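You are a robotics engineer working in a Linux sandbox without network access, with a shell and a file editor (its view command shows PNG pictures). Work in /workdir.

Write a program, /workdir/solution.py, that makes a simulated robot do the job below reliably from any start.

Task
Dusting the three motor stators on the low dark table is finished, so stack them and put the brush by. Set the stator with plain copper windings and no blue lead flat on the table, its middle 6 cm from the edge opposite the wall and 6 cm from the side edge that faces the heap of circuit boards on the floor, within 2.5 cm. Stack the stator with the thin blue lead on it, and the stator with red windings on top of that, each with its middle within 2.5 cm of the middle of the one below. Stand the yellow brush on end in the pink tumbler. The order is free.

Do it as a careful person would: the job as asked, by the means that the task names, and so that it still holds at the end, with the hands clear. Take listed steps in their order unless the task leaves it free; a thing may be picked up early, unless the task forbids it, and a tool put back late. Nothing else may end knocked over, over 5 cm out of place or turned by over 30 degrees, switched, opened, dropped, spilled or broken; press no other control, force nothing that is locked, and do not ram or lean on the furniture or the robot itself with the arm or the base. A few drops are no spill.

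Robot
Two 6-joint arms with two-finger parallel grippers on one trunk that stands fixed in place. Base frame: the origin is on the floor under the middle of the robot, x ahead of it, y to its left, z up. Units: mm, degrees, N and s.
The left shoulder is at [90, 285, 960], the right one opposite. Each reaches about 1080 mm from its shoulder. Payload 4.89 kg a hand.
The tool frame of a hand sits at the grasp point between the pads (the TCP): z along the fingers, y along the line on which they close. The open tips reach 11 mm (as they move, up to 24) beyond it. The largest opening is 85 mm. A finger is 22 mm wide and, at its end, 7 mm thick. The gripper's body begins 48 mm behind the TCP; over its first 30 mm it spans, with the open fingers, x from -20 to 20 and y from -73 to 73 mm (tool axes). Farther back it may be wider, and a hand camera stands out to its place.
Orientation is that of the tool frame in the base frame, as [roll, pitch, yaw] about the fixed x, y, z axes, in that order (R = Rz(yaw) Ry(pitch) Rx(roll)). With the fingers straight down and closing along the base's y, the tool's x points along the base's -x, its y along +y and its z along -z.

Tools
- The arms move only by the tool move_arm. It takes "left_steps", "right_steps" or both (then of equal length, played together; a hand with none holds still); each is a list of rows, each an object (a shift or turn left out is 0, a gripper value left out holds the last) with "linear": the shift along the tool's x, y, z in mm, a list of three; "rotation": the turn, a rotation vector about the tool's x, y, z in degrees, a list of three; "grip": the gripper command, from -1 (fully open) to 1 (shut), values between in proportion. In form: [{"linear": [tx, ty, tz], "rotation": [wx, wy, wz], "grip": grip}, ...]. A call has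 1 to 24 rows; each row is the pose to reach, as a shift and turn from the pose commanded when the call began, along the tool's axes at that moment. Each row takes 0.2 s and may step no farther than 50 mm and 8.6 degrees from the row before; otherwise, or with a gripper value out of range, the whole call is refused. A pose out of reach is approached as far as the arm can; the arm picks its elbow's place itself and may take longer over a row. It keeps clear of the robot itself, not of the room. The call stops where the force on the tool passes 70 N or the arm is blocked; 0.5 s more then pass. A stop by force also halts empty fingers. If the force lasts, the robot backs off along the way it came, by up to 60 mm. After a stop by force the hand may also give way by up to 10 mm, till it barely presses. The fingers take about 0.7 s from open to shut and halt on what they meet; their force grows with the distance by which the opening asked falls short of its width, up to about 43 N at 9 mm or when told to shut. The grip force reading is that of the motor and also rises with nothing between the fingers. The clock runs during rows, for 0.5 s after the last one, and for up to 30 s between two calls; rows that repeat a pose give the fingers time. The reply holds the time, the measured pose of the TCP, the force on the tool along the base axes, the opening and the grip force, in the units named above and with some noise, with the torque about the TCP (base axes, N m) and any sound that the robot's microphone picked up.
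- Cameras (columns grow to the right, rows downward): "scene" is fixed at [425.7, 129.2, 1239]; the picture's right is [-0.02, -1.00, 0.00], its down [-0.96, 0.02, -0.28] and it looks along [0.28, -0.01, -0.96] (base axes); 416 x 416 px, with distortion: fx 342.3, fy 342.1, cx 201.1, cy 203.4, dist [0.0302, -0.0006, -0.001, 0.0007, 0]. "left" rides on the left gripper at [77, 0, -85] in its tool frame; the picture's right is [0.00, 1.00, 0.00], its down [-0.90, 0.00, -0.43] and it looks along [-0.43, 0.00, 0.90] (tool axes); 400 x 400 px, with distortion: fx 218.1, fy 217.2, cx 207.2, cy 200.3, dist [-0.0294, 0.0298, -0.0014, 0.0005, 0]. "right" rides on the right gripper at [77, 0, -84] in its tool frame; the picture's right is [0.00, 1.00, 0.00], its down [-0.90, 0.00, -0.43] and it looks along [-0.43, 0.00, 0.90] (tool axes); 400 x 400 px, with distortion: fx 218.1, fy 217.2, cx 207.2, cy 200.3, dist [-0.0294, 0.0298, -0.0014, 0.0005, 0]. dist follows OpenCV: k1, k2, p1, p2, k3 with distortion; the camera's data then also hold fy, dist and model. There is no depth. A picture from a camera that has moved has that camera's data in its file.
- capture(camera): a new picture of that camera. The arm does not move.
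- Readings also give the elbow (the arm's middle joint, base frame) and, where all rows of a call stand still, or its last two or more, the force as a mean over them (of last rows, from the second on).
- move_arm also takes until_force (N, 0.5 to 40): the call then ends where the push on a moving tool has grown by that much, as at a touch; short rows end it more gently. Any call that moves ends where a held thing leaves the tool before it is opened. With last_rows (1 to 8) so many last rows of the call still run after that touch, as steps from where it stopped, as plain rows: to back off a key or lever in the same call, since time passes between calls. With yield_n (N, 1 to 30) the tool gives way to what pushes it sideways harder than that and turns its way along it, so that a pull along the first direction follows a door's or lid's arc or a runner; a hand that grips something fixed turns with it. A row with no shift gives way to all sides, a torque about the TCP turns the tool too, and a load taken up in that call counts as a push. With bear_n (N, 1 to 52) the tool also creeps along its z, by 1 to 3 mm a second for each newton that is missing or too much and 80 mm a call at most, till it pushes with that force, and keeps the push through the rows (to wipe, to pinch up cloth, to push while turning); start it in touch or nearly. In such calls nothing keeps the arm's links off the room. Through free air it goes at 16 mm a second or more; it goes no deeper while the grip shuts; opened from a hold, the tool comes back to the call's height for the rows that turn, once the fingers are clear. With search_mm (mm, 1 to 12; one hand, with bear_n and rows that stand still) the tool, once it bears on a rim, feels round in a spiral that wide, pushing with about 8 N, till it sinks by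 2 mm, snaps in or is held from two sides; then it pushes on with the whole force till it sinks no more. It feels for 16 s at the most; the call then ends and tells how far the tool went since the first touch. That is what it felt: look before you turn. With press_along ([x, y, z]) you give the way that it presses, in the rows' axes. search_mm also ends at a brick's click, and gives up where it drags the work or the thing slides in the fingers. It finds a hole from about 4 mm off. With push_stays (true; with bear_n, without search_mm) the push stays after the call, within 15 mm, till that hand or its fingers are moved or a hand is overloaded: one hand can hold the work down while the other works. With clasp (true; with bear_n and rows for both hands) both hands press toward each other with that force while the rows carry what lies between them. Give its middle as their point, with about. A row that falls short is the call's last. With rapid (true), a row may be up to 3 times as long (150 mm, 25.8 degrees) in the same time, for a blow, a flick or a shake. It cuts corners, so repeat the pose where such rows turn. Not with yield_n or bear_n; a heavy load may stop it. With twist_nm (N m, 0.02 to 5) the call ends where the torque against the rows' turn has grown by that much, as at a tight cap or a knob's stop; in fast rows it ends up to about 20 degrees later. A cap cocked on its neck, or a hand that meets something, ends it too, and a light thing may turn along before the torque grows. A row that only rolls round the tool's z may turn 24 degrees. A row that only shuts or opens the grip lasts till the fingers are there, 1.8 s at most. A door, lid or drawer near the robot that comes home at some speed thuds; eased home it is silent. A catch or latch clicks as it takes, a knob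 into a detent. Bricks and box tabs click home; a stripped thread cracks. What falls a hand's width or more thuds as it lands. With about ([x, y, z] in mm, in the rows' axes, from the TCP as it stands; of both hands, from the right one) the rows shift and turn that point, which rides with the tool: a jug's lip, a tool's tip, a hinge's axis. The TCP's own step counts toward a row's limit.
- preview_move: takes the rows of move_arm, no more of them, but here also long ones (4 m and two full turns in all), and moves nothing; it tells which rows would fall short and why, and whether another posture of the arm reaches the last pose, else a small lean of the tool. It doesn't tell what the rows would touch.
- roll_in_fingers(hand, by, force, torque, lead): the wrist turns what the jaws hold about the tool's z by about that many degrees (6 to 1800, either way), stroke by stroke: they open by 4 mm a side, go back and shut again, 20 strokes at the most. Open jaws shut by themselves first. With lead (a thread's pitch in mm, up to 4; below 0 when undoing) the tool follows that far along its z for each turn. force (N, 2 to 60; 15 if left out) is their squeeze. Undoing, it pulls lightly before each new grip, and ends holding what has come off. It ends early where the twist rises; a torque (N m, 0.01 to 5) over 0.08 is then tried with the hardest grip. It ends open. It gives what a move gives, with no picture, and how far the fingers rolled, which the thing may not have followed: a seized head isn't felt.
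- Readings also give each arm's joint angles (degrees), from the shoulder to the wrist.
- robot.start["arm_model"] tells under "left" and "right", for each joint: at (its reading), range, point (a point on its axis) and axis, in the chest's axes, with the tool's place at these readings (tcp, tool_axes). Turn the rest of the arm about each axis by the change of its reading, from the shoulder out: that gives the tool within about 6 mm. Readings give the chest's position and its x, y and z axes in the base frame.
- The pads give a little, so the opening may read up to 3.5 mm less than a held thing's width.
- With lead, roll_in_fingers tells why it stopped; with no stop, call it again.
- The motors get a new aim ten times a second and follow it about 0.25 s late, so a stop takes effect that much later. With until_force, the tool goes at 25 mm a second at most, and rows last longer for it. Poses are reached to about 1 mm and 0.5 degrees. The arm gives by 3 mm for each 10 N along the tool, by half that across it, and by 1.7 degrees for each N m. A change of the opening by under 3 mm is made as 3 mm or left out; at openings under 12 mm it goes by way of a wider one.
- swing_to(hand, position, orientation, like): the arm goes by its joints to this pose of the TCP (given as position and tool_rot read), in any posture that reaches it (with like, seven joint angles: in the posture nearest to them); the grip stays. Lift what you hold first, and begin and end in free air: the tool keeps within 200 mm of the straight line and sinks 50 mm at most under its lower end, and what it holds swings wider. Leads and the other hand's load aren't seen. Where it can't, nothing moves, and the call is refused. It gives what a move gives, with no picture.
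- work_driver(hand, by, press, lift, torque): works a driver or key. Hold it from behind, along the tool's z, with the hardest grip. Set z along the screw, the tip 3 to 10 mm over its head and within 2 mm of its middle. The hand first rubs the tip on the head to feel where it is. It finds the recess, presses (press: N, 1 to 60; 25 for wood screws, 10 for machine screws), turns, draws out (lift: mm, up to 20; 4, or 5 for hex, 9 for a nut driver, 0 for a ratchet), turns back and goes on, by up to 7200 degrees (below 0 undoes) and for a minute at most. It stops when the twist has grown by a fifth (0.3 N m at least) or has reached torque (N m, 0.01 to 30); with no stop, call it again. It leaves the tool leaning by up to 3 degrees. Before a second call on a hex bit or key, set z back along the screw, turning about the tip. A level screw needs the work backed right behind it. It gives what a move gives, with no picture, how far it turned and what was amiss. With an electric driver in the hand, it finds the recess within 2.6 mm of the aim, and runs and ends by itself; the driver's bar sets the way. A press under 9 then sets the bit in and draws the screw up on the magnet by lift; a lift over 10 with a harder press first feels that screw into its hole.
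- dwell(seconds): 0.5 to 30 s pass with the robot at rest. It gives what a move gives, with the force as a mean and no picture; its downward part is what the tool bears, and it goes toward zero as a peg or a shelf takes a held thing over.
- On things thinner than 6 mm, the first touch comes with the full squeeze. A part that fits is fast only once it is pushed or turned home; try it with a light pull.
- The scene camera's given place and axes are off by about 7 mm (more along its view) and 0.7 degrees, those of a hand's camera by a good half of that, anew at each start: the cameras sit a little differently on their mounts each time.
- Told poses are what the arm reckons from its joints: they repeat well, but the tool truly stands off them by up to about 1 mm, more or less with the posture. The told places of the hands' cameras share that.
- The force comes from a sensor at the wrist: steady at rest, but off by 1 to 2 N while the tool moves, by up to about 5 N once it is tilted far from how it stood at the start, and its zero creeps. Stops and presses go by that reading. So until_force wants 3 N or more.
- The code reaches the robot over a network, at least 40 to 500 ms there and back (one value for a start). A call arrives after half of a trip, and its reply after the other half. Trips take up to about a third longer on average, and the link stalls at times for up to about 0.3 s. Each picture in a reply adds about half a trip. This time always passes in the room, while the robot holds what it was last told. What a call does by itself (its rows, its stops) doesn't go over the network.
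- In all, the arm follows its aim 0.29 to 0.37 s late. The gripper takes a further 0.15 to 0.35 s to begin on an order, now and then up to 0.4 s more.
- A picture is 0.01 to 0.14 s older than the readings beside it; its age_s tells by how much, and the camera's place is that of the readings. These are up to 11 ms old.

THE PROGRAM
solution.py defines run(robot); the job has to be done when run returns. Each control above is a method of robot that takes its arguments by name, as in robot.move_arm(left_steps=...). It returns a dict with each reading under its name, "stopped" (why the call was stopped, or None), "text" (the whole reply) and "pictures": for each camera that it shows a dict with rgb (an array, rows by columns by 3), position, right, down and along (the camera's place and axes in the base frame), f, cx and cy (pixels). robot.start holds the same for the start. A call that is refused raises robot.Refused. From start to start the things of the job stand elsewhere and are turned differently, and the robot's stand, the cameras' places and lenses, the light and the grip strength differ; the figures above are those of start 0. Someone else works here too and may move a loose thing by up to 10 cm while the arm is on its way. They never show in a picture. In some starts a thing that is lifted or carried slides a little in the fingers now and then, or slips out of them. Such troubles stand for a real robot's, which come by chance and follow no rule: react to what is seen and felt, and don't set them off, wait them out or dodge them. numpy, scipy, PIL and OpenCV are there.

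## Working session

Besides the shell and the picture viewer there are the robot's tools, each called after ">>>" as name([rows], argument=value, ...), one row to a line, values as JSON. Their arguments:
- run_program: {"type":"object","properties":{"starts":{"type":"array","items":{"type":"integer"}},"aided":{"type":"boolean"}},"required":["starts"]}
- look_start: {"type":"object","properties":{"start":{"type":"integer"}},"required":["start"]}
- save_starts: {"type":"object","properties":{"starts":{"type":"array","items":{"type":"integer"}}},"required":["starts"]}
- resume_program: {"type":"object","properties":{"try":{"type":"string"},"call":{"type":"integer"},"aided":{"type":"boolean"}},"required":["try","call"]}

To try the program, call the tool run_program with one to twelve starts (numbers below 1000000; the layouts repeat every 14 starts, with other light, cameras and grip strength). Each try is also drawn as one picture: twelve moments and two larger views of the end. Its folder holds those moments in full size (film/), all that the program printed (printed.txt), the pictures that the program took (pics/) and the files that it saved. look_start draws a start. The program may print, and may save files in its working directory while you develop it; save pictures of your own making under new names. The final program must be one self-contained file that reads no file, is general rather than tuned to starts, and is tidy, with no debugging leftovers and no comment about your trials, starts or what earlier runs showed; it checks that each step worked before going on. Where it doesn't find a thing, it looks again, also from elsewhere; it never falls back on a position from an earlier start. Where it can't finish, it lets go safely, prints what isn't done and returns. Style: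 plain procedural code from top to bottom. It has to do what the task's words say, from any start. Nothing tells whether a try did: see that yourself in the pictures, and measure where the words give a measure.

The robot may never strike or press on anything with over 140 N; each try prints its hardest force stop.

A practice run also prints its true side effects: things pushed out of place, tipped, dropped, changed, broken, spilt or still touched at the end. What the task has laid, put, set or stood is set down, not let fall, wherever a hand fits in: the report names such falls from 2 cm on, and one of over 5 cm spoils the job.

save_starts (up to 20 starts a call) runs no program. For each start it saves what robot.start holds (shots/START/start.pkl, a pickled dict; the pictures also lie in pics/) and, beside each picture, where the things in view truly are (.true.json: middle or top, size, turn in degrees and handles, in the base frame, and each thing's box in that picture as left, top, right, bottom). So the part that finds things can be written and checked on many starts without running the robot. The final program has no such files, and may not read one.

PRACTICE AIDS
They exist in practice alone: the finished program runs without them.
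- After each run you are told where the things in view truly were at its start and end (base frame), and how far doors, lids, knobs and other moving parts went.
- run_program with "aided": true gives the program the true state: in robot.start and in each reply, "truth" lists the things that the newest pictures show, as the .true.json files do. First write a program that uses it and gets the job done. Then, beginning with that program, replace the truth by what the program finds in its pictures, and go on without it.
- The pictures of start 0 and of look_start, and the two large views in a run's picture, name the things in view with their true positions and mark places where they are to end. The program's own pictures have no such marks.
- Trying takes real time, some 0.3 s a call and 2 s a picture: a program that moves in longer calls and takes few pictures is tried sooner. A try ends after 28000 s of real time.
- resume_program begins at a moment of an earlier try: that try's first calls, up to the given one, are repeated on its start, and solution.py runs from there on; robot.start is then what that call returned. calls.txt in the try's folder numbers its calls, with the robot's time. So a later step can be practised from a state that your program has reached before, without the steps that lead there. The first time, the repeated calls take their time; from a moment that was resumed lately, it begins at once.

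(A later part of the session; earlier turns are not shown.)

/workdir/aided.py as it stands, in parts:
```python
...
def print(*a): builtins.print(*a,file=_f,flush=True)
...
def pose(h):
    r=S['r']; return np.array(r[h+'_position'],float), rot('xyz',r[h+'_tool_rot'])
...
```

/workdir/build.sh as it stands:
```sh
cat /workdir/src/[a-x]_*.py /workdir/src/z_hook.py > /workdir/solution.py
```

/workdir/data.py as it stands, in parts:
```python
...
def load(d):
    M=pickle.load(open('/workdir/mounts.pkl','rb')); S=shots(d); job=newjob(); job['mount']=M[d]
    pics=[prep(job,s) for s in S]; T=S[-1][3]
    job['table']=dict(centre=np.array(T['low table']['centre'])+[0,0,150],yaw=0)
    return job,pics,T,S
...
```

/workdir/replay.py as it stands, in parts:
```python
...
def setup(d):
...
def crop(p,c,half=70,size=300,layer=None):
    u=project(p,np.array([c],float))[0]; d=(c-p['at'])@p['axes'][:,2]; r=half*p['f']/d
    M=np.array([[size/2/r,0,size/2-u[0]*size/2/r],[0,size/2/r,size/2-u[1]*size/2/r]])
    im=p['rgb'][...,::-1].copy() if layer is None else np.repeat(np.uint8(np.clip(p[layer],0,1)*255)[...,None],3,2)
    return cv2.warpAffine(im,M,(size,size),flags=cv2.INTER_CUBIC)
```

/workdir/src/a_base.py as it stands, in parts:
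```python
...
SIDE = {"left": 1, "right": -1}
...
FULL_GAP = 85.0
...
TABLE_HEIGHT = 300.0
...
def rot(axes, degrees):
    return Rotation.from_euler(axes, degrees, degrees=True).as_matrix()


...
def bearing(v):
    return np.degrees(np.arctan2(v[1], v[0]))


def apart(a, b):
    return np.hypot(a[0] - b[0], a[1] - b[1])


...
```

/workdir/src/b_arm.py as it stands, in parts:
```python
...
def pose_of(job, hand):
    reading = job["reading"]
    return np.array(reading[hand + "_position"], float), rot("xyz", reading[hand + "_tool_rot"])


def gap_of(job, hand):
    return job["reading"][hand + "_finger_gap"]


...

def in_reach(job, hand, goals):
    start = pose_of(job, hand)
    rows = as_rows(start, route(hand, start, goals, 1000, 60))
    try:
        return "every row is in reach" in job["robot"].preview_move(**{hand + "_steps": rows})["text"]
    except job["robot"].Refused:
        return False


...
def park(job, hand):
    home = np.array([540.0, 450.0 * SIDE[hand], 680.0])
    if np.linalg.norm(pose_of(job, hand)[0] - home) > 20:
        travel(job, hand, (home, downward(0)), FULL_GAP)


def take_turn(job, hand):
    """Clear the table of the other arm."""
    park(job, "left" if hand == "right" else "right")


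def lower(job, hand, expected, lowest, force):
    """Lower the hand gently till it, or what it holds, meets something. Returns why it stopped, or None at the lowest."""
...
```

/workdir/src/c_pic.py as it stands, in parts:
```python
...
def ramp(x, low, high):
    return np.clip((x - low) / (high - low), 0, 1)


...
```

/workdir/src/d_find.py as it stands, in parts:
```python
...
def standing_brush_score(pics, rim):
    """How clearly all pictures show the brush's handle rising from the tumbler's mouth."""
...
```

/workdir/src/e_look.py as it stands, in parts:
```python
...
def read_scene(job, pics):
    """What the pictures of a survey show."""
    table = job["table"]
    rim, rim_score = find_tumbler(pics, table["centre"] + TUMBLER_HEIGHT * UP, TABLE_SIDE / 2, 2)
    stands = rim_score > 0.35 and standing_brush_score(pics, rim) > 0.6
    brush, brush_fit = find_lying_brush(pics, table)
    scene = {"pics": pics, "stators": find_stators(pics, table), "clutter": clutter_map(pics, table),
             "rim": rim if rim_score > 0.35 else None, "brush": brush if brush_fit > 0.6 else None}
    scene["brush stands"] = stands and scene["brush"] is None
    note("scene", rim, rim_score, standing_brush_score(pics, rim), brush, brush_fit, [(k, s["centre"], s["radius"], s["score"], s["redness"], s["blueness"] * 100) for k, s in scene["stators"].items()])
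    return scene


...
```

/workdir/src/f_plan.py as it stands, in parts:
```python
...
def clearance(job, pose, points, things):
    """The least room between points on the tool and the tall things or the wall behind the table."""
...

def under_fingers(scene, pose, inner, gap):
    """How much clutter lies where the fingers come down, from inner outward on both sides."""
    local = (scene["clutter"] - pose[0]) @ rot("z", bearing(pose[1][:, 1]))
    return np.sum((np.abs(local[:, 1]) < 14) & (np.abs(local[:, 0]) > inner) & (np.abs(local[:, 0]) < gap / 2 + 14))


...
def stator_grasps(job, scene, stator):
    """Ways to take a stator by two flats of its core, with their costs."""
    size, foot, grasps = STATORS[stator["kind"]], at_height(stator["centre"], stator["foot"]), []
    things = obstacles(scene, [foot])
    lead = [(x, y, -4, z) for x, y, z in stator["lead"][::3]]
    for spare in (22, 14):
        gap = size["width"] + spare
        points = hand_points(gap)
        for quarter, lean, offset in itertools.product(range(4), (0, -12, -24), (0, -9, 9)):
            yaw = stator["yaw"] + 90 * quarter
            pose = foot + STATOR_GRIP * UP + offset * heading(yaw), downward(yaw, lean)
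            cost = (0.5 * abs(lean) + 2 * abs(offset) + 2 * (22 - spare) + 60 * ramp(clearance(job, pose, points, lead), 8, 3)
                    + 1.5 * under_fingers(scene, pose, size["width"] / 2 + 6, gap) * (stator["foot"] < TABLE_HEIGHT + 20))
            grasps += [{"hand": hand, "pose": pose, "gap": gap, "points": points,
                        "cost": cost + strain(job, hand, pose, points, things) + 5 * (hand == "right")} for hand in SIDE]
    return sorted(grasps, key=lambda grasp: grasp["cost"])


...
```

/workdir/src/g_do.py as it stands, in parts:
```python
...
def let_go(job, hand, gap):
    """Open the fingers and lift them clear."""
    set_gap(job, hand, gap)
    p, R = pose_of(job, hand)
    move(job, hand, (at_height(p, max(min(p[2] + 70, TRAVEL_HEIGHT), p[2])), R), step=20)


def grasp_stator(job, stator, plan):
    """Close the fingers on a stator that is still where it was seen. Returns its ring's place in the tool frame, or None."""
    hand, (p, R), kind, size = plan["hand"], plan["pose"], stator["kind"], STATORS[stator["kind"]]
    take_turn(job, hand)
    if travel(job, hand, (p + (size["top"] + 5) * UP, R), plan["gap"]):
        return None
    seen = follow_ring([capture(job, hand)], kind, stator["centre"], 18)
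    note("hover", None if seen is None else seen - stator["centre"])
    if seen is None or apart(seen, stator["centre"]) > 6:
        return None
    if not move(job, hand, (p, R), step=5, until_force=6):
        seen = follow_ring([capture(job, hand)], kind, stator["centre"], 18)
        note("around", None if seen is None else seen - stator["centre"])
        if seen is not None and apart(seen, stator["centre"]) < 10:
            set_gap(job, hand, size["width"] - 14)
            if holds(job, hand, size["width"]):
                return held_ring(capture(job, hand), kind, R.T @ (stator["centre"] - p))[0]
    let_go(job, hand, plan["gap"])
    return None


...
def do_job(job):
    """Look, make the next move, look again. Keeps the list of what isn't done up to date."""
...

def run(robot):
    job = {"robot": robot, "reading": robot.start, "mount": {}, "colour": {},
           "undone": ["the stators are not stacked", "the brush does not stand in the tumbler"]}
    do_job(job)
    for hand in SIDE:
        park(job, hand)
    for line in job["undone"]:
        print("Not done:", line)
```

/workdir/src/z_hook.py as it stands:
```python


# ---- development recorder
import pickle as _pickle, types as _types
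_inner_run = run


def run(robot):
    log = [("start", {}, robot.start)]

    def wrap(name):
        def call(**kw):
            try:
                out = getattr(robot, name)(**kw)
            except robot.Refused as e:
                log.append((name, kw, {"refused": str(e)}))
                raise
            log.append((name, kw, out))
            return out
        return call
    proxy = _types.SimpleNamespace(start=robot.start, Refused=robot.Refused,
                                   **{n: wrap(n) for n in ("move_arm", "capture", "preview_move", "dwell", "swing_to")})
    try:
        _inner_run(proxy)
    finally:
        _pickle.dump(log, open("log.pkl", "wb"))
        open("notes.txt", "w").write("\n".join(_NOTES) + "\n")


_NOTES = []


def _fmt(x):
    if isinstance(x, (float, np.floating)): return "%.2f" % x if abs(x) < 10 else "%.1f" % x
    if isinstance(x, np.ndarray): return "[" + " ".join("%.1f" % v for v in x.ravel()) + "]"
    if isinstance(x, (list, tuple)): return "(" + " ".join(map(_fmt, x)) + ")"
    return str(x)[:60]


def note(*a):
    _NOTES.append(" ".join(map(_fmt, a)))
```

```bash
cd /workdir; cat > nn.sh <<'EOF'
# short notes of a run
for d in "$@"; do echo "== $d"; cat $d/printed.txt; sed -e 's/stopped in row [0-9]* (\([a-z]*\) hand): the force on the tool changed/TOUCH/' $d/notes.txt | python3 -c "
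import sys,re
for l in sys.stdin:
    l=l.rstrip()
    if l.startswith('scene'):
        l=re.sub(r'(\d+)\.\d(?!\d)',r'\1',l)
    print(l[:200])"; done
EOF
sh nn.sh runs/011_start3 runs/011_start7; python3 - <<'EOF'
import pickle,collections
for s in (0,1,3,7,8,13):
    log=pickle.load(open(f'/workdir/runs/011_start{s}/log.pkl','rb'))
    print(s,collections.Counter(n for n,_,_ in log),[ (i,r['stopped'][:90]) for i,(n,k,r) in enumerate(log) if r.get('stopped') and 'as much as' not in r['stopped']])
EOF
```

```text
== runs/011_start3
scene [872 -67 398] 0.72 0.00 [543 84 306 11 0] 0.80 ((red [727 174 333] 28 0.78 0.20 0.00) (copper [620 -64 343] 30 0.70 0.04 0.01) (blue [746 -61 337] 27 0.59 0.02 0.39))
brush plan right 25.7 [32.0 7.0 55.0] 13.5 8
brush hover [2.7 -2.5 0.4] 0.85
upright [28.5 5.6 55.5] 0.86
over cup [29.0 5.2 55.4] 0.85 [-1.0 -3.0 0.0] 0.36 13.5 8
in [879.8 -65.1 437.2] [879.5 -65.0 437.6] 424.7 stopped in row 11 (right hand): the force on the tool change
scene [872 -67 398] 0.66 1.00 [760 200 336 -56 21] 0.35 ((red [727 174 333] 28 0.78 0.19 0.00) (copper [620 -65 343] 30 0.70 0.05 0.00) (blue [746 -62 337] 27 0.60 0.02 0.45))
inspect copper [621.0 -64.7 344.1] 0.79 300.0 2 0.34
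plan left 0.00 [621.0 -64.7 332.0] [-180.0 0.0 -178.0] 84 [593.0 -48.0 377.0] 345.0 2.00
hover [0.5 -0.0 0.0]
around [-1.9 -1.2 0.0]
slide [6.4 0.0 -15.7] [-0.9 0.0 0.9] 0.81
slide [6.4 0.0 -15.7] [-2.7 0.0 2.7] 0.83
down [590.2 -48.0 334.7] [590.7 -48.4 333.9] TOUCH
scene [872 -69 398] 0.66 1.00 [765 198 328 -51 8] 0.36 ((red [727 174 333] 28 0.78 0.19 0.00) (copper [590 -47 342] 30 0.73 0.04 0.00) (blue [746 -62 337] 26 0.60 0.02 0.42))
inspect blue [746.9 -62.2 336.7] 0.67 300.0 88 0.37
scene [872 -67 398] 0.66 1.00 [766 198 327 -50 6] 0.36 ((red [727 174 333] 28 0.78 0.20 0.00) (copper [590 -46 343] 30 0.73 0.04 0.00) (blue [746 -61 338] 26 0.59 0.02 0.42))
inspect blue [746.1 -62.0 337.9] 0.67 300.0 88 0.37
scene [872 -67 398] 0.67 1.00 [765 199 329 -50 10] 0.36 ((red [727 174 333] 28 0.78 0.20 0.00) (copper [590 -46 343] 30 0.72 0.04 0.00) (blue [746 -62 337] 27 0.59 0.02 0.39))
inspect blue [746.8 -61.7 336.4] 0.68 300.0 88 0.39
scene [872 -69 398] 0.66 1.00 [758 201 337 -58 22] 0.35 ((red [727 174 333] 28 0.78 0.19 0.00) (copper [590 -46 342] 30 0.73 0.05 0.00) (blue [746 -62 337] 26 0.59 0.02 0.50))
inspect blue [746.5 -61.8 335.3] 0.68 300.0 88 0.35
scene [872 -69 398] 0.68 1.00 [771 199 319 -43 -7] 0.34 ((red [727 174 333] 28 0.78 0.20 0.00) (copper [590 -47 342] 30 0.73 0.04 0.00) (blue [746 -61 338] 26 0.59 0.02 0.46))
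inspect blue [746.7 -61.9 336.3] 0.67 300.0 88 0.41
scene [872 -67 398] 0.66 1.00 [767 198 326 -49 3] 0.35 ((red [727 174 333] 28 0.78 0.19 0.00) (copper [590 -46 343] 30 0.73 0.04 0.00) (blue [746 -61 337] 26 0.60 0.02 0.39))
inspect blue [746.8 -61.4 335.8] 0.68 300.0 88 0.37
plan left 74.7 [747.1 -52.4 332.0] [180.0 -24.0 -92.0] 70 [660.3 18.0 377.0] 345.0 43.0
hover [-1.9 2.1 0.0]
around [-1.6 2.3 0.0]
slide [14.2 0.0 -7.6] [-1.3 0.0 0.3] 0.71
slide [14.2 0.0 -7.6] [-3.1 0.0 5.9] 0.64
below [-0.2 0.1 0.0]
down [596.9 -40.8 386.6] [597.4 -41.5 381.4] TOUCH
scene [872 -67 398] 0.66 1.00 [766 197 327 -51 5] 0.35 ((red [727 174 333] 28 0.78 0.19 0.00) (blue [587 -46 384] 26 0.66 0.03 0.27))
inspect red [726.9 173.6 334.8] 0.84 300.0 52 0.48
plan left 4.96 [726.9 173.6 332.0] [-180.0 0.0 -128.0] 78 [656.4 4.9 377.0] 345.0 37.0
hover [-0.1 0.8 0.0]
around [-0.3 1.1 0.0]
slide [3.5 0.0 -7.6] [0.9 0.0 -0.9] 0.82
slide [3.5 0.0 -7.6] [-0.7 0.0 1.1] 0.81
below [0.6 1.3 0.0]
down [588.4 -45.5 425.0] [588.9 -46.3 427.5] TOUCH
scene [872 -69 398] 0.66 1.00 [763 199 335 -53 17] 0.35 ((red [587 -45 426] 27 0.72 0.20 0.04))
== runs/011_start7
scene [779 -27 398] 0.75 0.01 [493 131 306 12 0] 0.78 ((red [677 221 333] 28 0.78 0.21 0.00) (copper [570 28 344] 30 0.77 0.04 0.00) (blue [692 14 338] 27 0.66 0.03 0.44))
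brush plan left 19.1 [32.0 7.0 55.0] -21.9 8
brush hover [2.5 0.6 -0.1] 0.85
upright [33.8 8.3 58.9] 0.75
over cup [33.5 9.0 60.1] 0.75 [-4.0 0.0 0.0] 0.38 -21.9 8
in [782.8 -28.5 434.8] [783.7 -28.3 437.8] 423.7 TOUCH
scene [779 -27 398] 0.71 1.00 [710 247 335 -57 20] 0.35 ((red [677 221 332] 28 0.79 0.21 0.00) (copper [570 27 342] 30 0.76 0.05 0.00) (blue [692 14 338] 27 0.67 0.03 0.47))
inspect copper [569.9 28.9 343.9] 0.80 300.0 8 0.32
plan left 0.00 [569.9 28.9 332.0] [180.0 0.0 -82.0] 84 [544.7 -2.7 377.0] 345.0 -262.0
hover [-0.3 0.1 0.0]
around [-0.9 -0.8 0.0]
slide [6.5 0.0 -15.8] [0.1 0.0 0.1] 0.82
slide [6.5 0.0 -15.8] [-0.3 0.0 0.4] 0.76
down [544.7 -2.7 332.0] [545.0 -2.2 333.7] TOUCH
scene [779 -27 398] 0.71 1.00 [711 248 335 -54 19] 0.35 ((red [677 221 332] 28 0.79 0.21 0.00) (copper [547 -4 343] 30 0.74 0.05 0.00) (blue [692 15 339] 27 0.67 0.03 0.53))
inspect blue [691.0 14.4 339.1] 0.72 300.0 82 0.39
plan left 76.4 [682.1 15.6 332.0] [180.0 0.0 172.0] 78 [595.2 56.5 377.0] 345.0 52.0
hover [2.7 0.3 0.0]
scene [779 -27 398] 0.70 1.00 [715 245 328 -51 8] 0.35 ((red [677 221 332] 28 0.78 0.21 0.00) (copper [547 -4 342] 30 0.75 0.05 0.00) (blue [690 15 338] 27 0.66 0.03 0.38))
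inspect blue [690.0 14.5 337.4] 0.73 300.0 84 0.39
plan left 93.0 [681.1 15.4 332.0] [180.0 0.0 174.0] 78 [592.7 57.9 377.0] 345.0 54.0
hover [3.7 1.8 0.0]
scene [779 -27 398] 0.70 1.00 [712 247 332 -53 16] 0.35 ((red [677 221 332] 28 0.79 0.20 0.00) (copper [547 -4 342] 30 0.74 0.05 0.00) (blue [689 15 338] 26 0.67 0.03 0.40))
inspect blue [688.7 14.3 338.4] 0.73 300.0 88 0.37
plan left 102.6 [679.7 14.6 332.0] [180.0 0.0 178.0] 78 [603.3 47.8 377.0] 345.0 43.0
hover [1.2 -0.4 0.0]
scene [779 -27 398] 0.70 1.00 [712 247 334 -52 17] 0.35 ((red [677 221 332] 28 0.79 0.21 0.00) (copper [547 -4 343] 30 0.75 0.04 0.00) (blue [689 18 339] 26 0.66 0.03 0.61))
inspect blue [688.6 17.8 338.1] 0.74 300.0 0 0.34
plan left 76.9 [688.6 26.8 332.0] [-180.0 -24.0 -90.0] 78 [614.6 63.0 377.0] 345.0 45.0
hover [-0.6 3.5 0.0]
around [0.1 4.1 0.0]
slide [12.3 0.0 -7.6] [-0.2 0.0 -0.2] 0.73
slide [12.3 0.0 -7.6] [-1.7 0.0 0.7] 0.71
below [-0.4 1.5 0.0]
down [553.3 3.7 380.0] [553.6 2.9 381.3] TOUCH
scene [779 -27 398] 0.71 1.00 [715 245 331 -52 11] 0.35 ((red [677 221 333] 28 0.79 0.21 0.00) (blue [548 -4 385] 26 0.61 0.03 0.24))
inspect red [677.0 220.6 334.4] 0.84 300.0 52 0.48
plan left 1.09 [677.0 220.6 332.0] [-180.0 0.0 -128.0] 78 [601.8 63.4 377.0] 345.0 52.0
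hover [-0.7 0.5 0.0]
around [-1.0 1.7 0.0]
slide [4.4 0.0 -8.4] [-2.5 0.0 3.0] 0.82
slide [4.4 0.0 -8.4] [0.3 0.0 0.8] 0.79
below [-0.0 0.7 0.0]
down [548.8 -3.7 425.0] [548.8 -3.8 426.5] TOUCH
scene [779 -27 398] 0.70 1.00 [716 245 327 -51 7] 0.36 ((red [548 -6 424] 27 0.71 0.20 0.17))
0 Counter({'move_arm': 146, 'capture': 80, 'preview_move': 6, 'start': 1}) [(113, 'stopped in row 4 (left hand): the held thing left the tool; the commanded pose is now the ')]
1 Counter({'move_arm': 112, 'capture': 60, 'preview_move': 6, 'start': 1}) []
3 Counter({'preview_move': 178, 'move_arm': 173, 'capture': 100, 'start': 1}) []
7 Counter({'move_arm': 170, 'capture': 87, 'preview_move': 7, 'start': 1}) []
8 Counter({'move_arm': 126, 'capture': 69, 'preview_move': 5, 'start': 1}) []
13 Counter({'move_arm': 130, 'capture': 75, 'preview_move': 6, 'start': 1}) []
```

```bash
cd /workdir; python3 - <<'EOF'
import pickle,collections,re
log=pickle.load(open(f'/workdir/runs/011_start3/log.pkl','rb'))
k=0
for i,(n,kw,r) in enumerate(log):
    if n=='preview_move':
        k+=1
        if k in (3,4,5,12,20,30,176,177): print(i,list(kw),len(list(kw.values())[0]),(r.get('text') or r['refused'])[:700],'\n')
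log=pickle.load(open(f'/workdir/runs/011_start7/log.pkl','rb'))
for i,(n,kw,r) in enumerate(log):
    if n=='move_arm' and r['stopped']: print(i,r['left_position'],r['left_contact_force'],r['left_ft_torque'],r['left_finger_gap'],[(t['name'][:6],t['centre'],t['yaw']) for t in r.get('truth',[]) if 'blue lead' in t['name']])
EOF
sh nn.sh runs/011_start0 runs/011_start13 runs/011_start8
```

```text
107 ['right_steps'] 6 right hand would fall short: row 2, 3, 4, 5, 6 (row 2: the arm would meet the other arm; short by 126.0 mm and 23.0 degrees; another posture of the arm reaches the last pose) 

108 ['right_steps'] 5 right hand would fall short: row 1, 2, 3, 4, 5 (row 1: the arm would meet the other arm; short by 110.0 mm and 0.0 degrees; another posture of the arm reaches the last pose) 

109 ['right_steps'] 6 right hand would fall short: row 2, 3, 4, 5, 6 (row 2: the arm would meet the other arm; short by 126.0 mm and 23.0 degrees; another posture of the arm reaches the last pose) 

116 ['right_steps'] 7 right hand would fall short: row 2, 3, 4, 5, 6, 7 (row 2: the arm would meet the other arm; short by 120.0 mm and 22.0 degrees; another posture of the arm reaches the last pose) 

124 ['right_steps'] 5 right hand would fall short: row 1, 2, 3, 4, 5 (row 1: the arm would meet the other arm; short by 115.0 mm and 0.0 degrees; another posture of the arm reaches the last pose) 

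134 ['right_steps'] 6 right hand would fall short: row 2, 3, 4, 5, 6 (row 2: the arm would meet the other arm; short by 126.0 mm and 23.0 degrees; another posture of the arm reaches the last pose) 

380 ['right_steps'] 6 right hand would fall short: row 2, 3, 4, 5, 6 (row 2: the arm would meet the other arm; short by 142.0 mm and 26.0 degrees; another posture of the arm reaches the last pose) 

381 ['left_steps'] 7 every row is in reach 

42 [783.7, -28.3, 437.8] [-1.3, -0.9, 2.1] [0.12, -0.1, 0.23] 16.3 [('stator', [687.0, 1.0, 324.0], -98.0)]
81 [545.0, -2.2, 333.7] [0.9, 0.0, -2.2] [-0.05, -0.01, 0.0] 61.9 [('stator', [687.0, 1.0, 324.0], -98.0)]
110 [683.1, 14.9, 347.6] [0.6, 0.5, 2.8] [-0.04, 0.0, 0.03] 78.8 [('stator', [687.0, 1.0, 324.0], -95.0)]
139 [682.0, 15.4, 347.6] [0.6, 0.9, 2.4] [-0.14, -0.02, 0.03] 78.5 [('stator', [686.0, 1.0, 324.0], -92.0)]
168 [680.5, 14.3, 346.8] [0.5, 1.0, 2.8] [-0.08, 0.02, 0.02] 78.5 [('stator', [686.0, 4.0, 325.0], -89.0)]
207 [553.6, 2.9, 381.3] [-0.4, -0.3, -2.2] [0.1, -0.14, 0.01] 55.9 [('stator', [538.0, -12.0, 373.0], -135.0)]
248 [548.8, -3.8, 426.5] [0.5, 0.0, -1.8] [0.02, 0.07, 0.01] 55.9 [('stator', [538.0, -13.0, 373.0], -135.0)]
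== runs/011_start0
scene [838 33 398] 0.77 0.01 [542 182 305 12 -0] 0.82 ((red [725 271 332] 28 0.80 0.19 0.00) (copper [637 123 343] 30 0.78 0.03 0.00) (blue [735 25 337] 27 0.64 0.01 0.47))
brush plan left 19.9 [32.0 7.0 55.0] -16.4 8
brush hover [2.1 0.2 -0.2] 0.84
upright [31.1 7.6 57.8] 0.78
over cup [31.2 8.3 57.4] 0.81 [-1.0 0.0 0.0] 0.34 -16.4 8
in [843.0 31.5 436.9] [843.5 31.1 438.7] 424.3 TOUCH
scene [838 33 398] 0.70 1.00 [883 11 363 156 5] 0.37 ((red [725 271 333] 28 0.80 0.20 0.00) (copper [637 123 342] 30 0.78 0.03 0.00) (blue [735 25 337] 27 0.63 0.01 0.51))
inspect copper [637.8 122.8 345.3] 0.80 300.0 72 0.30
plan left 0.00 [637.8 122.8 332.0] [-180.0 0.0 -108.0] 84 [591.0 50.0 377.0] 345.0 72.0
hover [0.7 -0.1 0.0]
around [-2.0 -1.0 0.0]
slide [5.0 0.0 -16.1] [1.4 0.0 -2.6] 0.83
slide [5.0 0.0 -16.1] [1.5 0.0 -2.1] 0.83
down [591.0 50.0 332.0] [591.5 50.2 331.8] TOUCH
scene [838 33 398] 0.70 1.00 [890 8 374 -24 -6] 0.38 ((red [725 271 333] 28 0.80 0.19 0.00) (copper [590 49 342] 30 0.73 0.04 0.00) (blue [736 24 336] 27 0.64 0.01 0.47))
inspect blue [734.1 26.1 342.0] 0.71 300.0 24 0.39
plan left 43.7 [725.9 22.5 332.0] [-180.0 0.0 -156.0] 78 [650.4 97.8 377.0] 345.0 39.0
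hover [1.1 0.0 0.0]
around [0.7 -0.6 0.0]
down None [725.7 22.6 376.9] stopped in row 4 (left hand): the held thing left the tool;
scene [838 33 398] 0.70 1.00 [886 12 362 159 5] 0.38 ((red [725 271 334] 28 0.79 0.19 0.00) (copper [590 49 341] 30 0.74 0.04 0.00) (blue [734 25 338] 27 0.64 0.01 0.51))
inspect blue [734.0 25.8 341.5] 0.71 300.0 26 0.37
plan left 42.7 [725.9 21.9 332.0] [-180.0 0.0 -154.0] 78 [648.4 99.5 377.0] 345.0 41.0
hover None
scene [838 33 398] 0.70 1.00 [888 10 375 -24 -5] 0.38 ((red [725 271 333] 28 0.80 0.19 0.00) (copper [590 49 341] 30 0.73 0.04 0.03) (blue [690 87 338] 27 0.66 0.01 0.41))
inspect blue [688.9 87.9 342.2] 0.71 300.0 26 0.44
plan left 3.56 [688.9 87.9 332.0] [-180.0 0.0 -154.0] 78 [655.3 105.7 377.0] 345.0 41.0
hover [2.2 -0.1 0.0]
around [0.3 0.1 0.0]
slide [5.8 0.0 -14.7] [1.5 0.0 -1.7] 0.79
slide [5.8 0.0 -14.7] [0.2 0.0 0.6] 0.80
below [0.7 -0.6 0.0]
down [591.2 48.7 380.0] [591.1 49.0 381.5] TOUCH
scene [838 33 398] 0.70 1.00 [887 10 376 -24 -4] 0.37 ((red [725 271 333] 28 0.80 0.19 0.00) (blue [591 48 384] 26 0.63 0.02 0.29))
inspect red [725.1 270.6 335.4] 0.86 300.0 52 0.51
plan left 3.03 [725.1 270.6 332.0] [-180.0 0.0 -128.0] 78 [644.5 115.9 377.0] 345.0 52.0
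hover [-0.2 0.7 0.0]
around [-0.5 0.3 0.0]
slide [3.7 0.0 -6.6] [0.2 0.0 -0.5] 0.85
slide [3.7 0.0 -6.6] [-0.3 0.0 0.2] 0.85
below [1.7 0.3 0.0]
down [593.2 48.4 425.0] [594.2 48.6 427.4] TOUCH
scene [838 33 398] 0.70 1.00 [885 11 363 157 4] 0.37 ((red [595 47 426] 28 0.73 0.19 0.05))
== runs/011_start13
scene [870 -20 398] 0.75 0.00 [542 133 306 11 0] 0.81 ((red [725 222 332] 28 0.80 0.21 0.00) (copper [636 74 342] 30 0.77 0.06 0.00) (blue [654 -20 336] 27 0.65 0.04 0.26))
brush plan left 37.2 [32.0 7.0 50.0] -33.5 8
brush hover [3.9 0.2 -0.3] 0.85
upright [25.8 5.0 51.0] 0.78
over cup [27.8 5.2 51.1] 0.75 [-2.0 2.0 0.0] 0.51 -33.5 8
in [877.0 -24.7 438.7] [877.7 -24.8 439.2] 425.4 TOUCH
scene [870 -20 398] 0.70 1.00 [887 -32 400 153 -78] 0.47 ((red [724 222 332] 28 0.81 0.21 0.00) (copper [636 73 342] 30 0.76 0.06 0.00) (blue [654 -20 336] 27 0.65 0.04 0.25))
inspect blue [654.3 -19.4 339.0] 0.72 300.0 30 0.44
plan left 42.6 [654.3 -19.4 332.0] [180.0 0.0 120.0] 78 [740.9 10.1 377.0] 345.0 -60.0
hover None
scene [870 -20 398] 0.69 1.00 [920 -47 376 -26 1] 0.42 ((red [725 222 332] 28 0.81 0.21 0.00) (copper [636 74 342] 30 0.77 0.06 0.00) (blue [708 2 337] 27 0.67 0.04 0.42))
inspect copper [636.1 73.8 343.6] 0.79 300.0 72 0.34
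plan left 0.00 [636.1 73.8 332.0] [180.0 0.0 162.0] 84 [591.0 -1.0 377.0] 345.0 -18.0
hover [1.5 0.7 0.0]
around [-1.2 0.0 0.0]
slide [5.2 0.0 -17.0] [1.7 0.0 -1.3] 0.67
slide [5.2 0.0 -17.0] [1.7 0.0 -1.6] 0.75
down [591.0 -1.0 332.0] [591.1 -1.3 334.0] TOUCH
scene [870 -20 398] 0.69 1.00 [897 -38 418 -30 60] 0.62 ((red [724 222 332] 28 0.81 0.21 0.00) (copper [591 -0 341] 30 0.75 0.07 0.00) (blue [708 1 337] 27 0.67 0.03 0.42))
scene [870 -20 398] 0.70 1.00 [905 -48 389 141 -33] 0.39 ((red [724 222 332] 28 0.81 0.21 0.00) (copper [590 -0 342] 30 0.75 0.07 0.00) (blue [708 1 337] 27 0.68 0.04 0.41))
inspect blue [708.3 2.8 339.6] 0.70 300.0 26 0.45
plan left 7.49 [708.3 2.8 332.0] [-180.0 0.0 -154.0] 78 [655.8 55.9 377.0] 345.0 41.0
hover [0.9 0.9 0.0]
around [3.1 1.3 0.0]
slide [6.5 0.0 -14.0] [-0.4 0.0 0.3] 0.76
slide [6.5 0.0 -14.0] [0.2 0.0 -0.0] 0.75
below [1.0 0.1 0.0]
down [591.9 -0.4 380.0] [593.1 -0.6 381.8] TOUCH
scene [870 -20 398] 0.69 1.00 [898 -42 397 142 -54] 0.46 ((red [724 222 332] 28 0.81 0.21 0.00) (blue [591 -0 385] 26 0.66 0.04 0.36))
inspect red [725.0 222.0 333.3] 0.86 300.0 52 0.54
plan left 3.03 [725.0 222.0 332.0] [-180.0 0.0 -128.0] 78 [644.4 67.5 377.0] 345.0 52.0
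hover [-0.7 0.1 0.0]
around [-0.5 -0.5 0.0]
slide [4.3 0.0 -5.9] [-1.4 0.0 2.0] 0.80
slide [4.3 0.0 -5.9] [0.6 0.0 -0.8] 0.81
below [2.6 0.2 0.0]
down [594.1 -0.0 425.0] [594.7 -0.6 427.4] TOUCH
scene [870 -20 398] 0.69 1.00 [896 -38 417 -40 66] 0.59 ((red [593 -0 427] 27 0.74 0.21 0.04))
== runs/011_start8
scene [871 29 398] 0.76 0.00 [542 180 305 12 0] 0.83 ((red [725 270 333] 28 0.82 0.22 0.00) (copper [642 21 342] 31 0.70 0.07 0.02) (blue [739 63 338] 27 0.69 0.03 0.47))
brush plan left 24.3 [32.0 7.0 55.0] -30.7 8
brush hover [4.9 2.1 -0.2] 0.84
upright [31.8 7.2 60.1] 0.67
over cup [33.0 7.6 60.2] 0.70 [-2.0 -1.0 0.0] 0.25 -30.7 14
in [883.1 21.8 432.5] [884.6 21.1 438.3] 424.9 TOUCH
scene [871 29 398] 0.71 1.00 [918 5 365 157 -0] 0.40 ((red [725 271 333] 28 0.82 0.22 0.00) (copper [641 21 340] 31 0.71 0.08 0.02) (blue [740 64 338] 27 0.69 0.03 0.45))
inspect copper [641.4 22.7 345.1] 0.78 300.0 74 0.28
plan left 0.00 [641.4 22.7 332.0] [-180.0 0.0 -106.0] 84 [592.7 47.3 377.0] 345.0 74.0
hover None
scene [871 29 398] 0.71 1.00 [902 3 418 -44 51] 0.54 ((red [724 270 333] 28 0.82 0.21 0.00) (copper [641 77 343] 30 0.77 0.06 0.00) (blue [740 63 337] 27 0.70 0.03 0.53))
inspect copper [641.3 78.3 345.9] 0.77 300.0 80 0.32
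plan left 0.00 [641.3 78.3 332.0] [180.0 0.0 170.0] 84 [592.7 47.3 377.0] 345.0 -10.0
hover [0.1 0.2 0.0]
around [-1.4 0.1 0.0]
slide [7.2 0.0 -19.3] [-2.1 0.0 3.8] 0.61
slide [7.2 0.0 -19.3] [0.3 0.0 5.6] 0.77
down [593.1 47.2 337.6] [592.4 47.3 339.7] TOUCH
scene [871 29 398] 0.70 1.00 [903 2 418 -43 48] 0.54 ((red [724 270 333] 28 0.82 0.21 0.00) (copper [593 45 343] 30 0.73 0.07 0.00) (blue [740 63 338] 27 0.71 0.03 0.47))
inspect blue [739.8 64.8 338.1] 0.73 300.0 82 0.37
plan left 5.36 [739.8 64.8 332.0] [-180.0 0.0 -98.0] 78 [646.0 113.6 377.0] 345.0 52.0
hover [-0.5 -0.2 0.0]
around [2.8 8.1 0.0]
slide [7.1 0.0 -14.3] [0.5 0.0 0.3] 0.77
slide [7.1 0.0 -14.3] [1.8 0.0 -0.6] 0.73
below [0.6 0.5 0.0]
down [593.7 46.3 380.0] [594.1 46.2 381.1] TOUCH
scene [871 29 398] 0.70 1.00 [925 1 371 -27 2] 0.38 ((red [725 271 332] 28 0.81 0.22 0.00) (blue [593 43 385] 26 0.67 0.04 0.16))
inspect red [725.0 270.1 334.4] 0.87 300.0 52 0.55
plan left 2.91 [725.0 270.1 332.0] [-180.0 0.0 -128.0] 78 [646.1 111.0 377.0] 345.0 52.0
hover [-0.1 1.0 0.0]
around [-0.2 1.1 0.0]
slide [2.2 0.0 -4.9] [0.2 0.0 0.1] 0.78
slide [2.2 0.0 -4.9] [0.6 0.0 -0.2] 0.81
below [0.7 1.9 0.0]
down [593.9 45.2 425.0] [594.0 45.1 427.3] TOUCH
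scene [871 29 398] 0.70 1.00 [926 2 372 -22 2] 0.39 ((red [595 43 427] 28 0.74 0.22 0.03))
```

```bash
cd /workdir; cat > t_s.py <<'EOF'
from replay import *
job,pics=setup('runs/011_start7')
sel=[p for p in pics if 92<p['call']<116]
print([p['call'] for p in sel])
t=sel[0]['T']['stator with a blue lead']; print(t)
c=np.array([690,14,335.])
ims=[crop(p,c,70,400) for p in sel[-6:]]
cv2.imwrite('v/s.png',np.vstack([np.hstack(ims[:3]),np.hstack(ims[3:])]))
EOF
python3 t_s.py
```

```text
[94, 96, 100, 104, 109, 115]
{'name': 'stator with a blue lead', 'centre': [687.0, 1.0, 324.0], 'size': [81.0, 57.0, 48.0], 'yaw': -98.0, 'tilt': 0, 'foot_top_z': [300.0, 348.0]}
```

View /workdir/v/s.png

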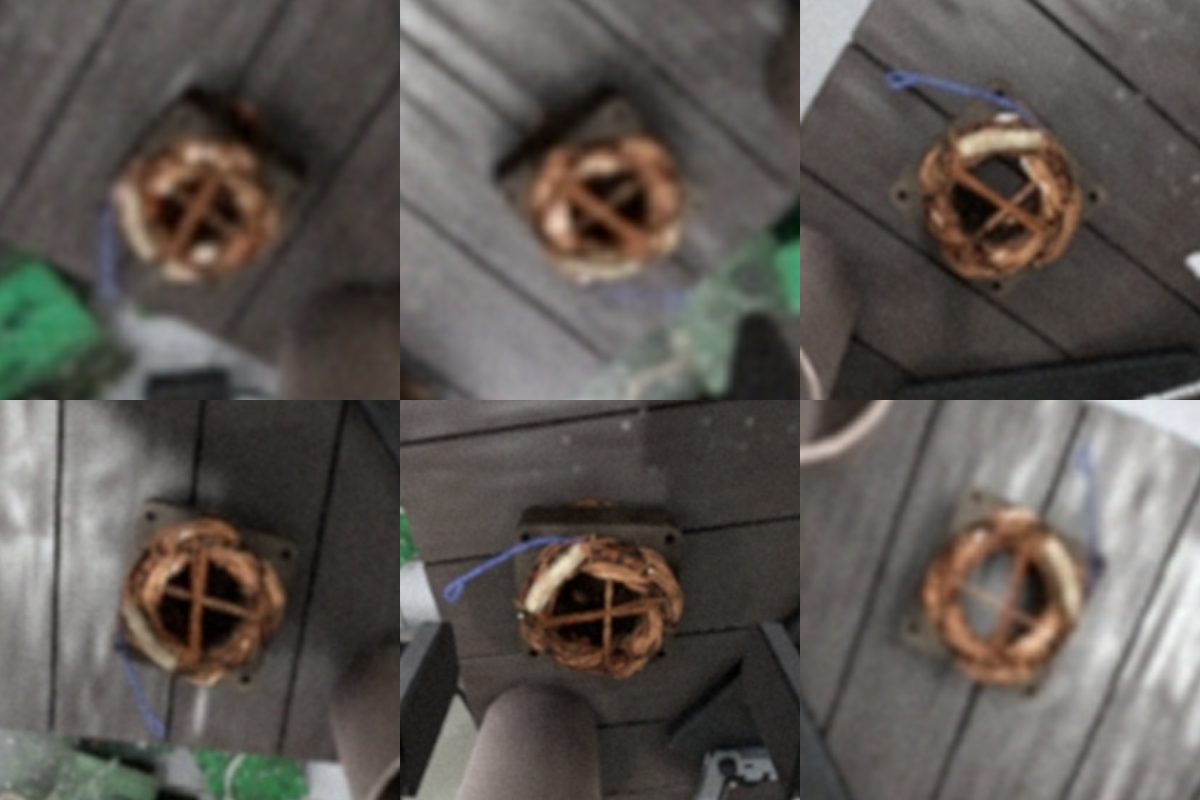

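```bash
cd /workdir; python3 - <<'EOF'
def sub(f,a,b,n=1):
    s=open(f).read(); assert s.count(a)>=1,(f,a); open(f,'w').write(s.replace(a,b) if n==0 else s.replace(a,b,n))
sub('src/b_arm.py','''def in_reach(job, hand, goals):
    start = pose_of(job, hand)''','''def in_reach(job, hand, goals):
    take_turn(job, hand)
    start = pose_of(job, hand)''')
sub('src/e_look.py','''    stands = rim_score > 0.35 and standing_brush_score(pics, rim) > 0.6
''','''    stands = rim_score > 0.35 and standing_brush_score(pics, rim) > 0.7
''')
sub('src/e_look.py','''"brush": brush if brush_fit > 0.6 else None}
    scene["brush stands"] = stands and scene["brush"] is None
''','''"brush": brush if brush_fit > 0.6 else None, "brush stands": stands}
''')
sub('src/f_plan.py','''def under_fingers(scene, pose, inner, gap):
    """How much clutter lies where the fingers come down, from inner outward on both sides."""
    local = (scene["clutter"] - pose[0]) @ rot("z", bearing(pose[1][:, 1]))
    return np.sum((np.abs(local[:, 1]) < 14) & (np.abs(local[:, 0]) > inner) & (np.abs(local[:, 0]) < gap / 2 + 14))
''','''def under_fingers(points, pose, inner, gap):
    """How many of the points lie where the fingers come down, from inner outward on both sides."""
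    local = np.abs((points - pose[0]) @ rot("z", bearing(pose[1][:, 1])))
    return np.sum((local[:, 1] < 15) & (local[:, 0] > inner) & (local[:, 0] < gap / 2 + 14))


def times_failed(job, pose):
    return sum(np.linalg.norm(p - pose[0]) < 8 and abs(R[:, 1] @ pose[1][:, 1]) > 0.9 for p, R in job["failed grasps"])
''')
sub('src/f_plan.py','''    lead = [(x, y, -4, z) for x, y, z in stator["lead"][::3]]
''','''    clutter = scene["clutter"] if stator["foot"] < TABLE_HEIGHT + 20 else scene["clutter"][:0]
''')
sub('src/f_plan.py','''            cost = (0.5 * abs(lean) + 2 * abs(offset) + 2 * (22 - spare) + 60 * ramp(clearance(job, pose, points, lead), 8, 3)
                    + 1.5 * under_fingers(scene, pose, size["width"] / 2 + 6, gap) * (stator["foot"] < TABLE_HEIGHT + 20))
''','''            cost = (0.5 * abs(lean) + 2 * abs(offset) + 2 * (22 - spare) + 50 * times_failed(job, pose)
                    + 130 * ramp(under_fingers(stator["lead"], pose, size["width"] / 2, gap), 0, 4)
                    + 1.5 * under_fingers(clutter, pose, size["width"] / 2 + 6, gap))
''')
sub('src/g_do.py','''apart(seen, stator["centre"]) < 10:''','''apart(seen, stator["centre"]) < 12:''')
sub('src/g_do.py','''R.T @ (stator["centre"] - p))[0]
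    let_go(job, hand, plan["gap"])
''','''R.T @ (stator["centre"] - p))[0]
    job["failed grasps"].append(plan["pose"])
    let_go(job, hand, plan["gap"])
''')
s=open('src/g_do.py').read()
s=s[:s.index('def run(robot):')]+'''def run(robot):
    job = {"robot": robot, "reading": robot.start, "mount": {}, "colour": {}, "failed grasps": [],
           "undone": ["the stators are not stacked", "the brush does not stand in the tumbler"]}
    try:
        do_job(job)
    except Exception as error:
        job["undone"].append(f"the job was broken off ({error!r})")
    for hand in SIDE:
        if job["reading"][hand + "_finger_force"] > 15:
            lower(job, hand, 0, TABLE_HEIGHT + 15, 4)
            let_go(job, hand, min(gap_of(job, hand) + 24, FULL_GAP))
        park(job, hand)
    for line in job["undone"]:
        print("Not done:", line)
'''
open('src/g_do.py','w').write(s)
EOF
sh build.sh; python3 - <<'EOF'
import pickle
log=pickle.load(open('/workdir/runs/011_start8/log.pkl','rb'))
print(sorted({(round(r['left_finger_gap']),round(r['left_finger_force'])) for n,k,r in log if 'left_finger_gap' in r}))
EOF
```

```text
[(16, 23), (40, 0), (42, 0), (56, 22), (56, 23), (56, 24), (62, 22), (62, 23), (78, 0), (79, 0), (85, 0)]
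```

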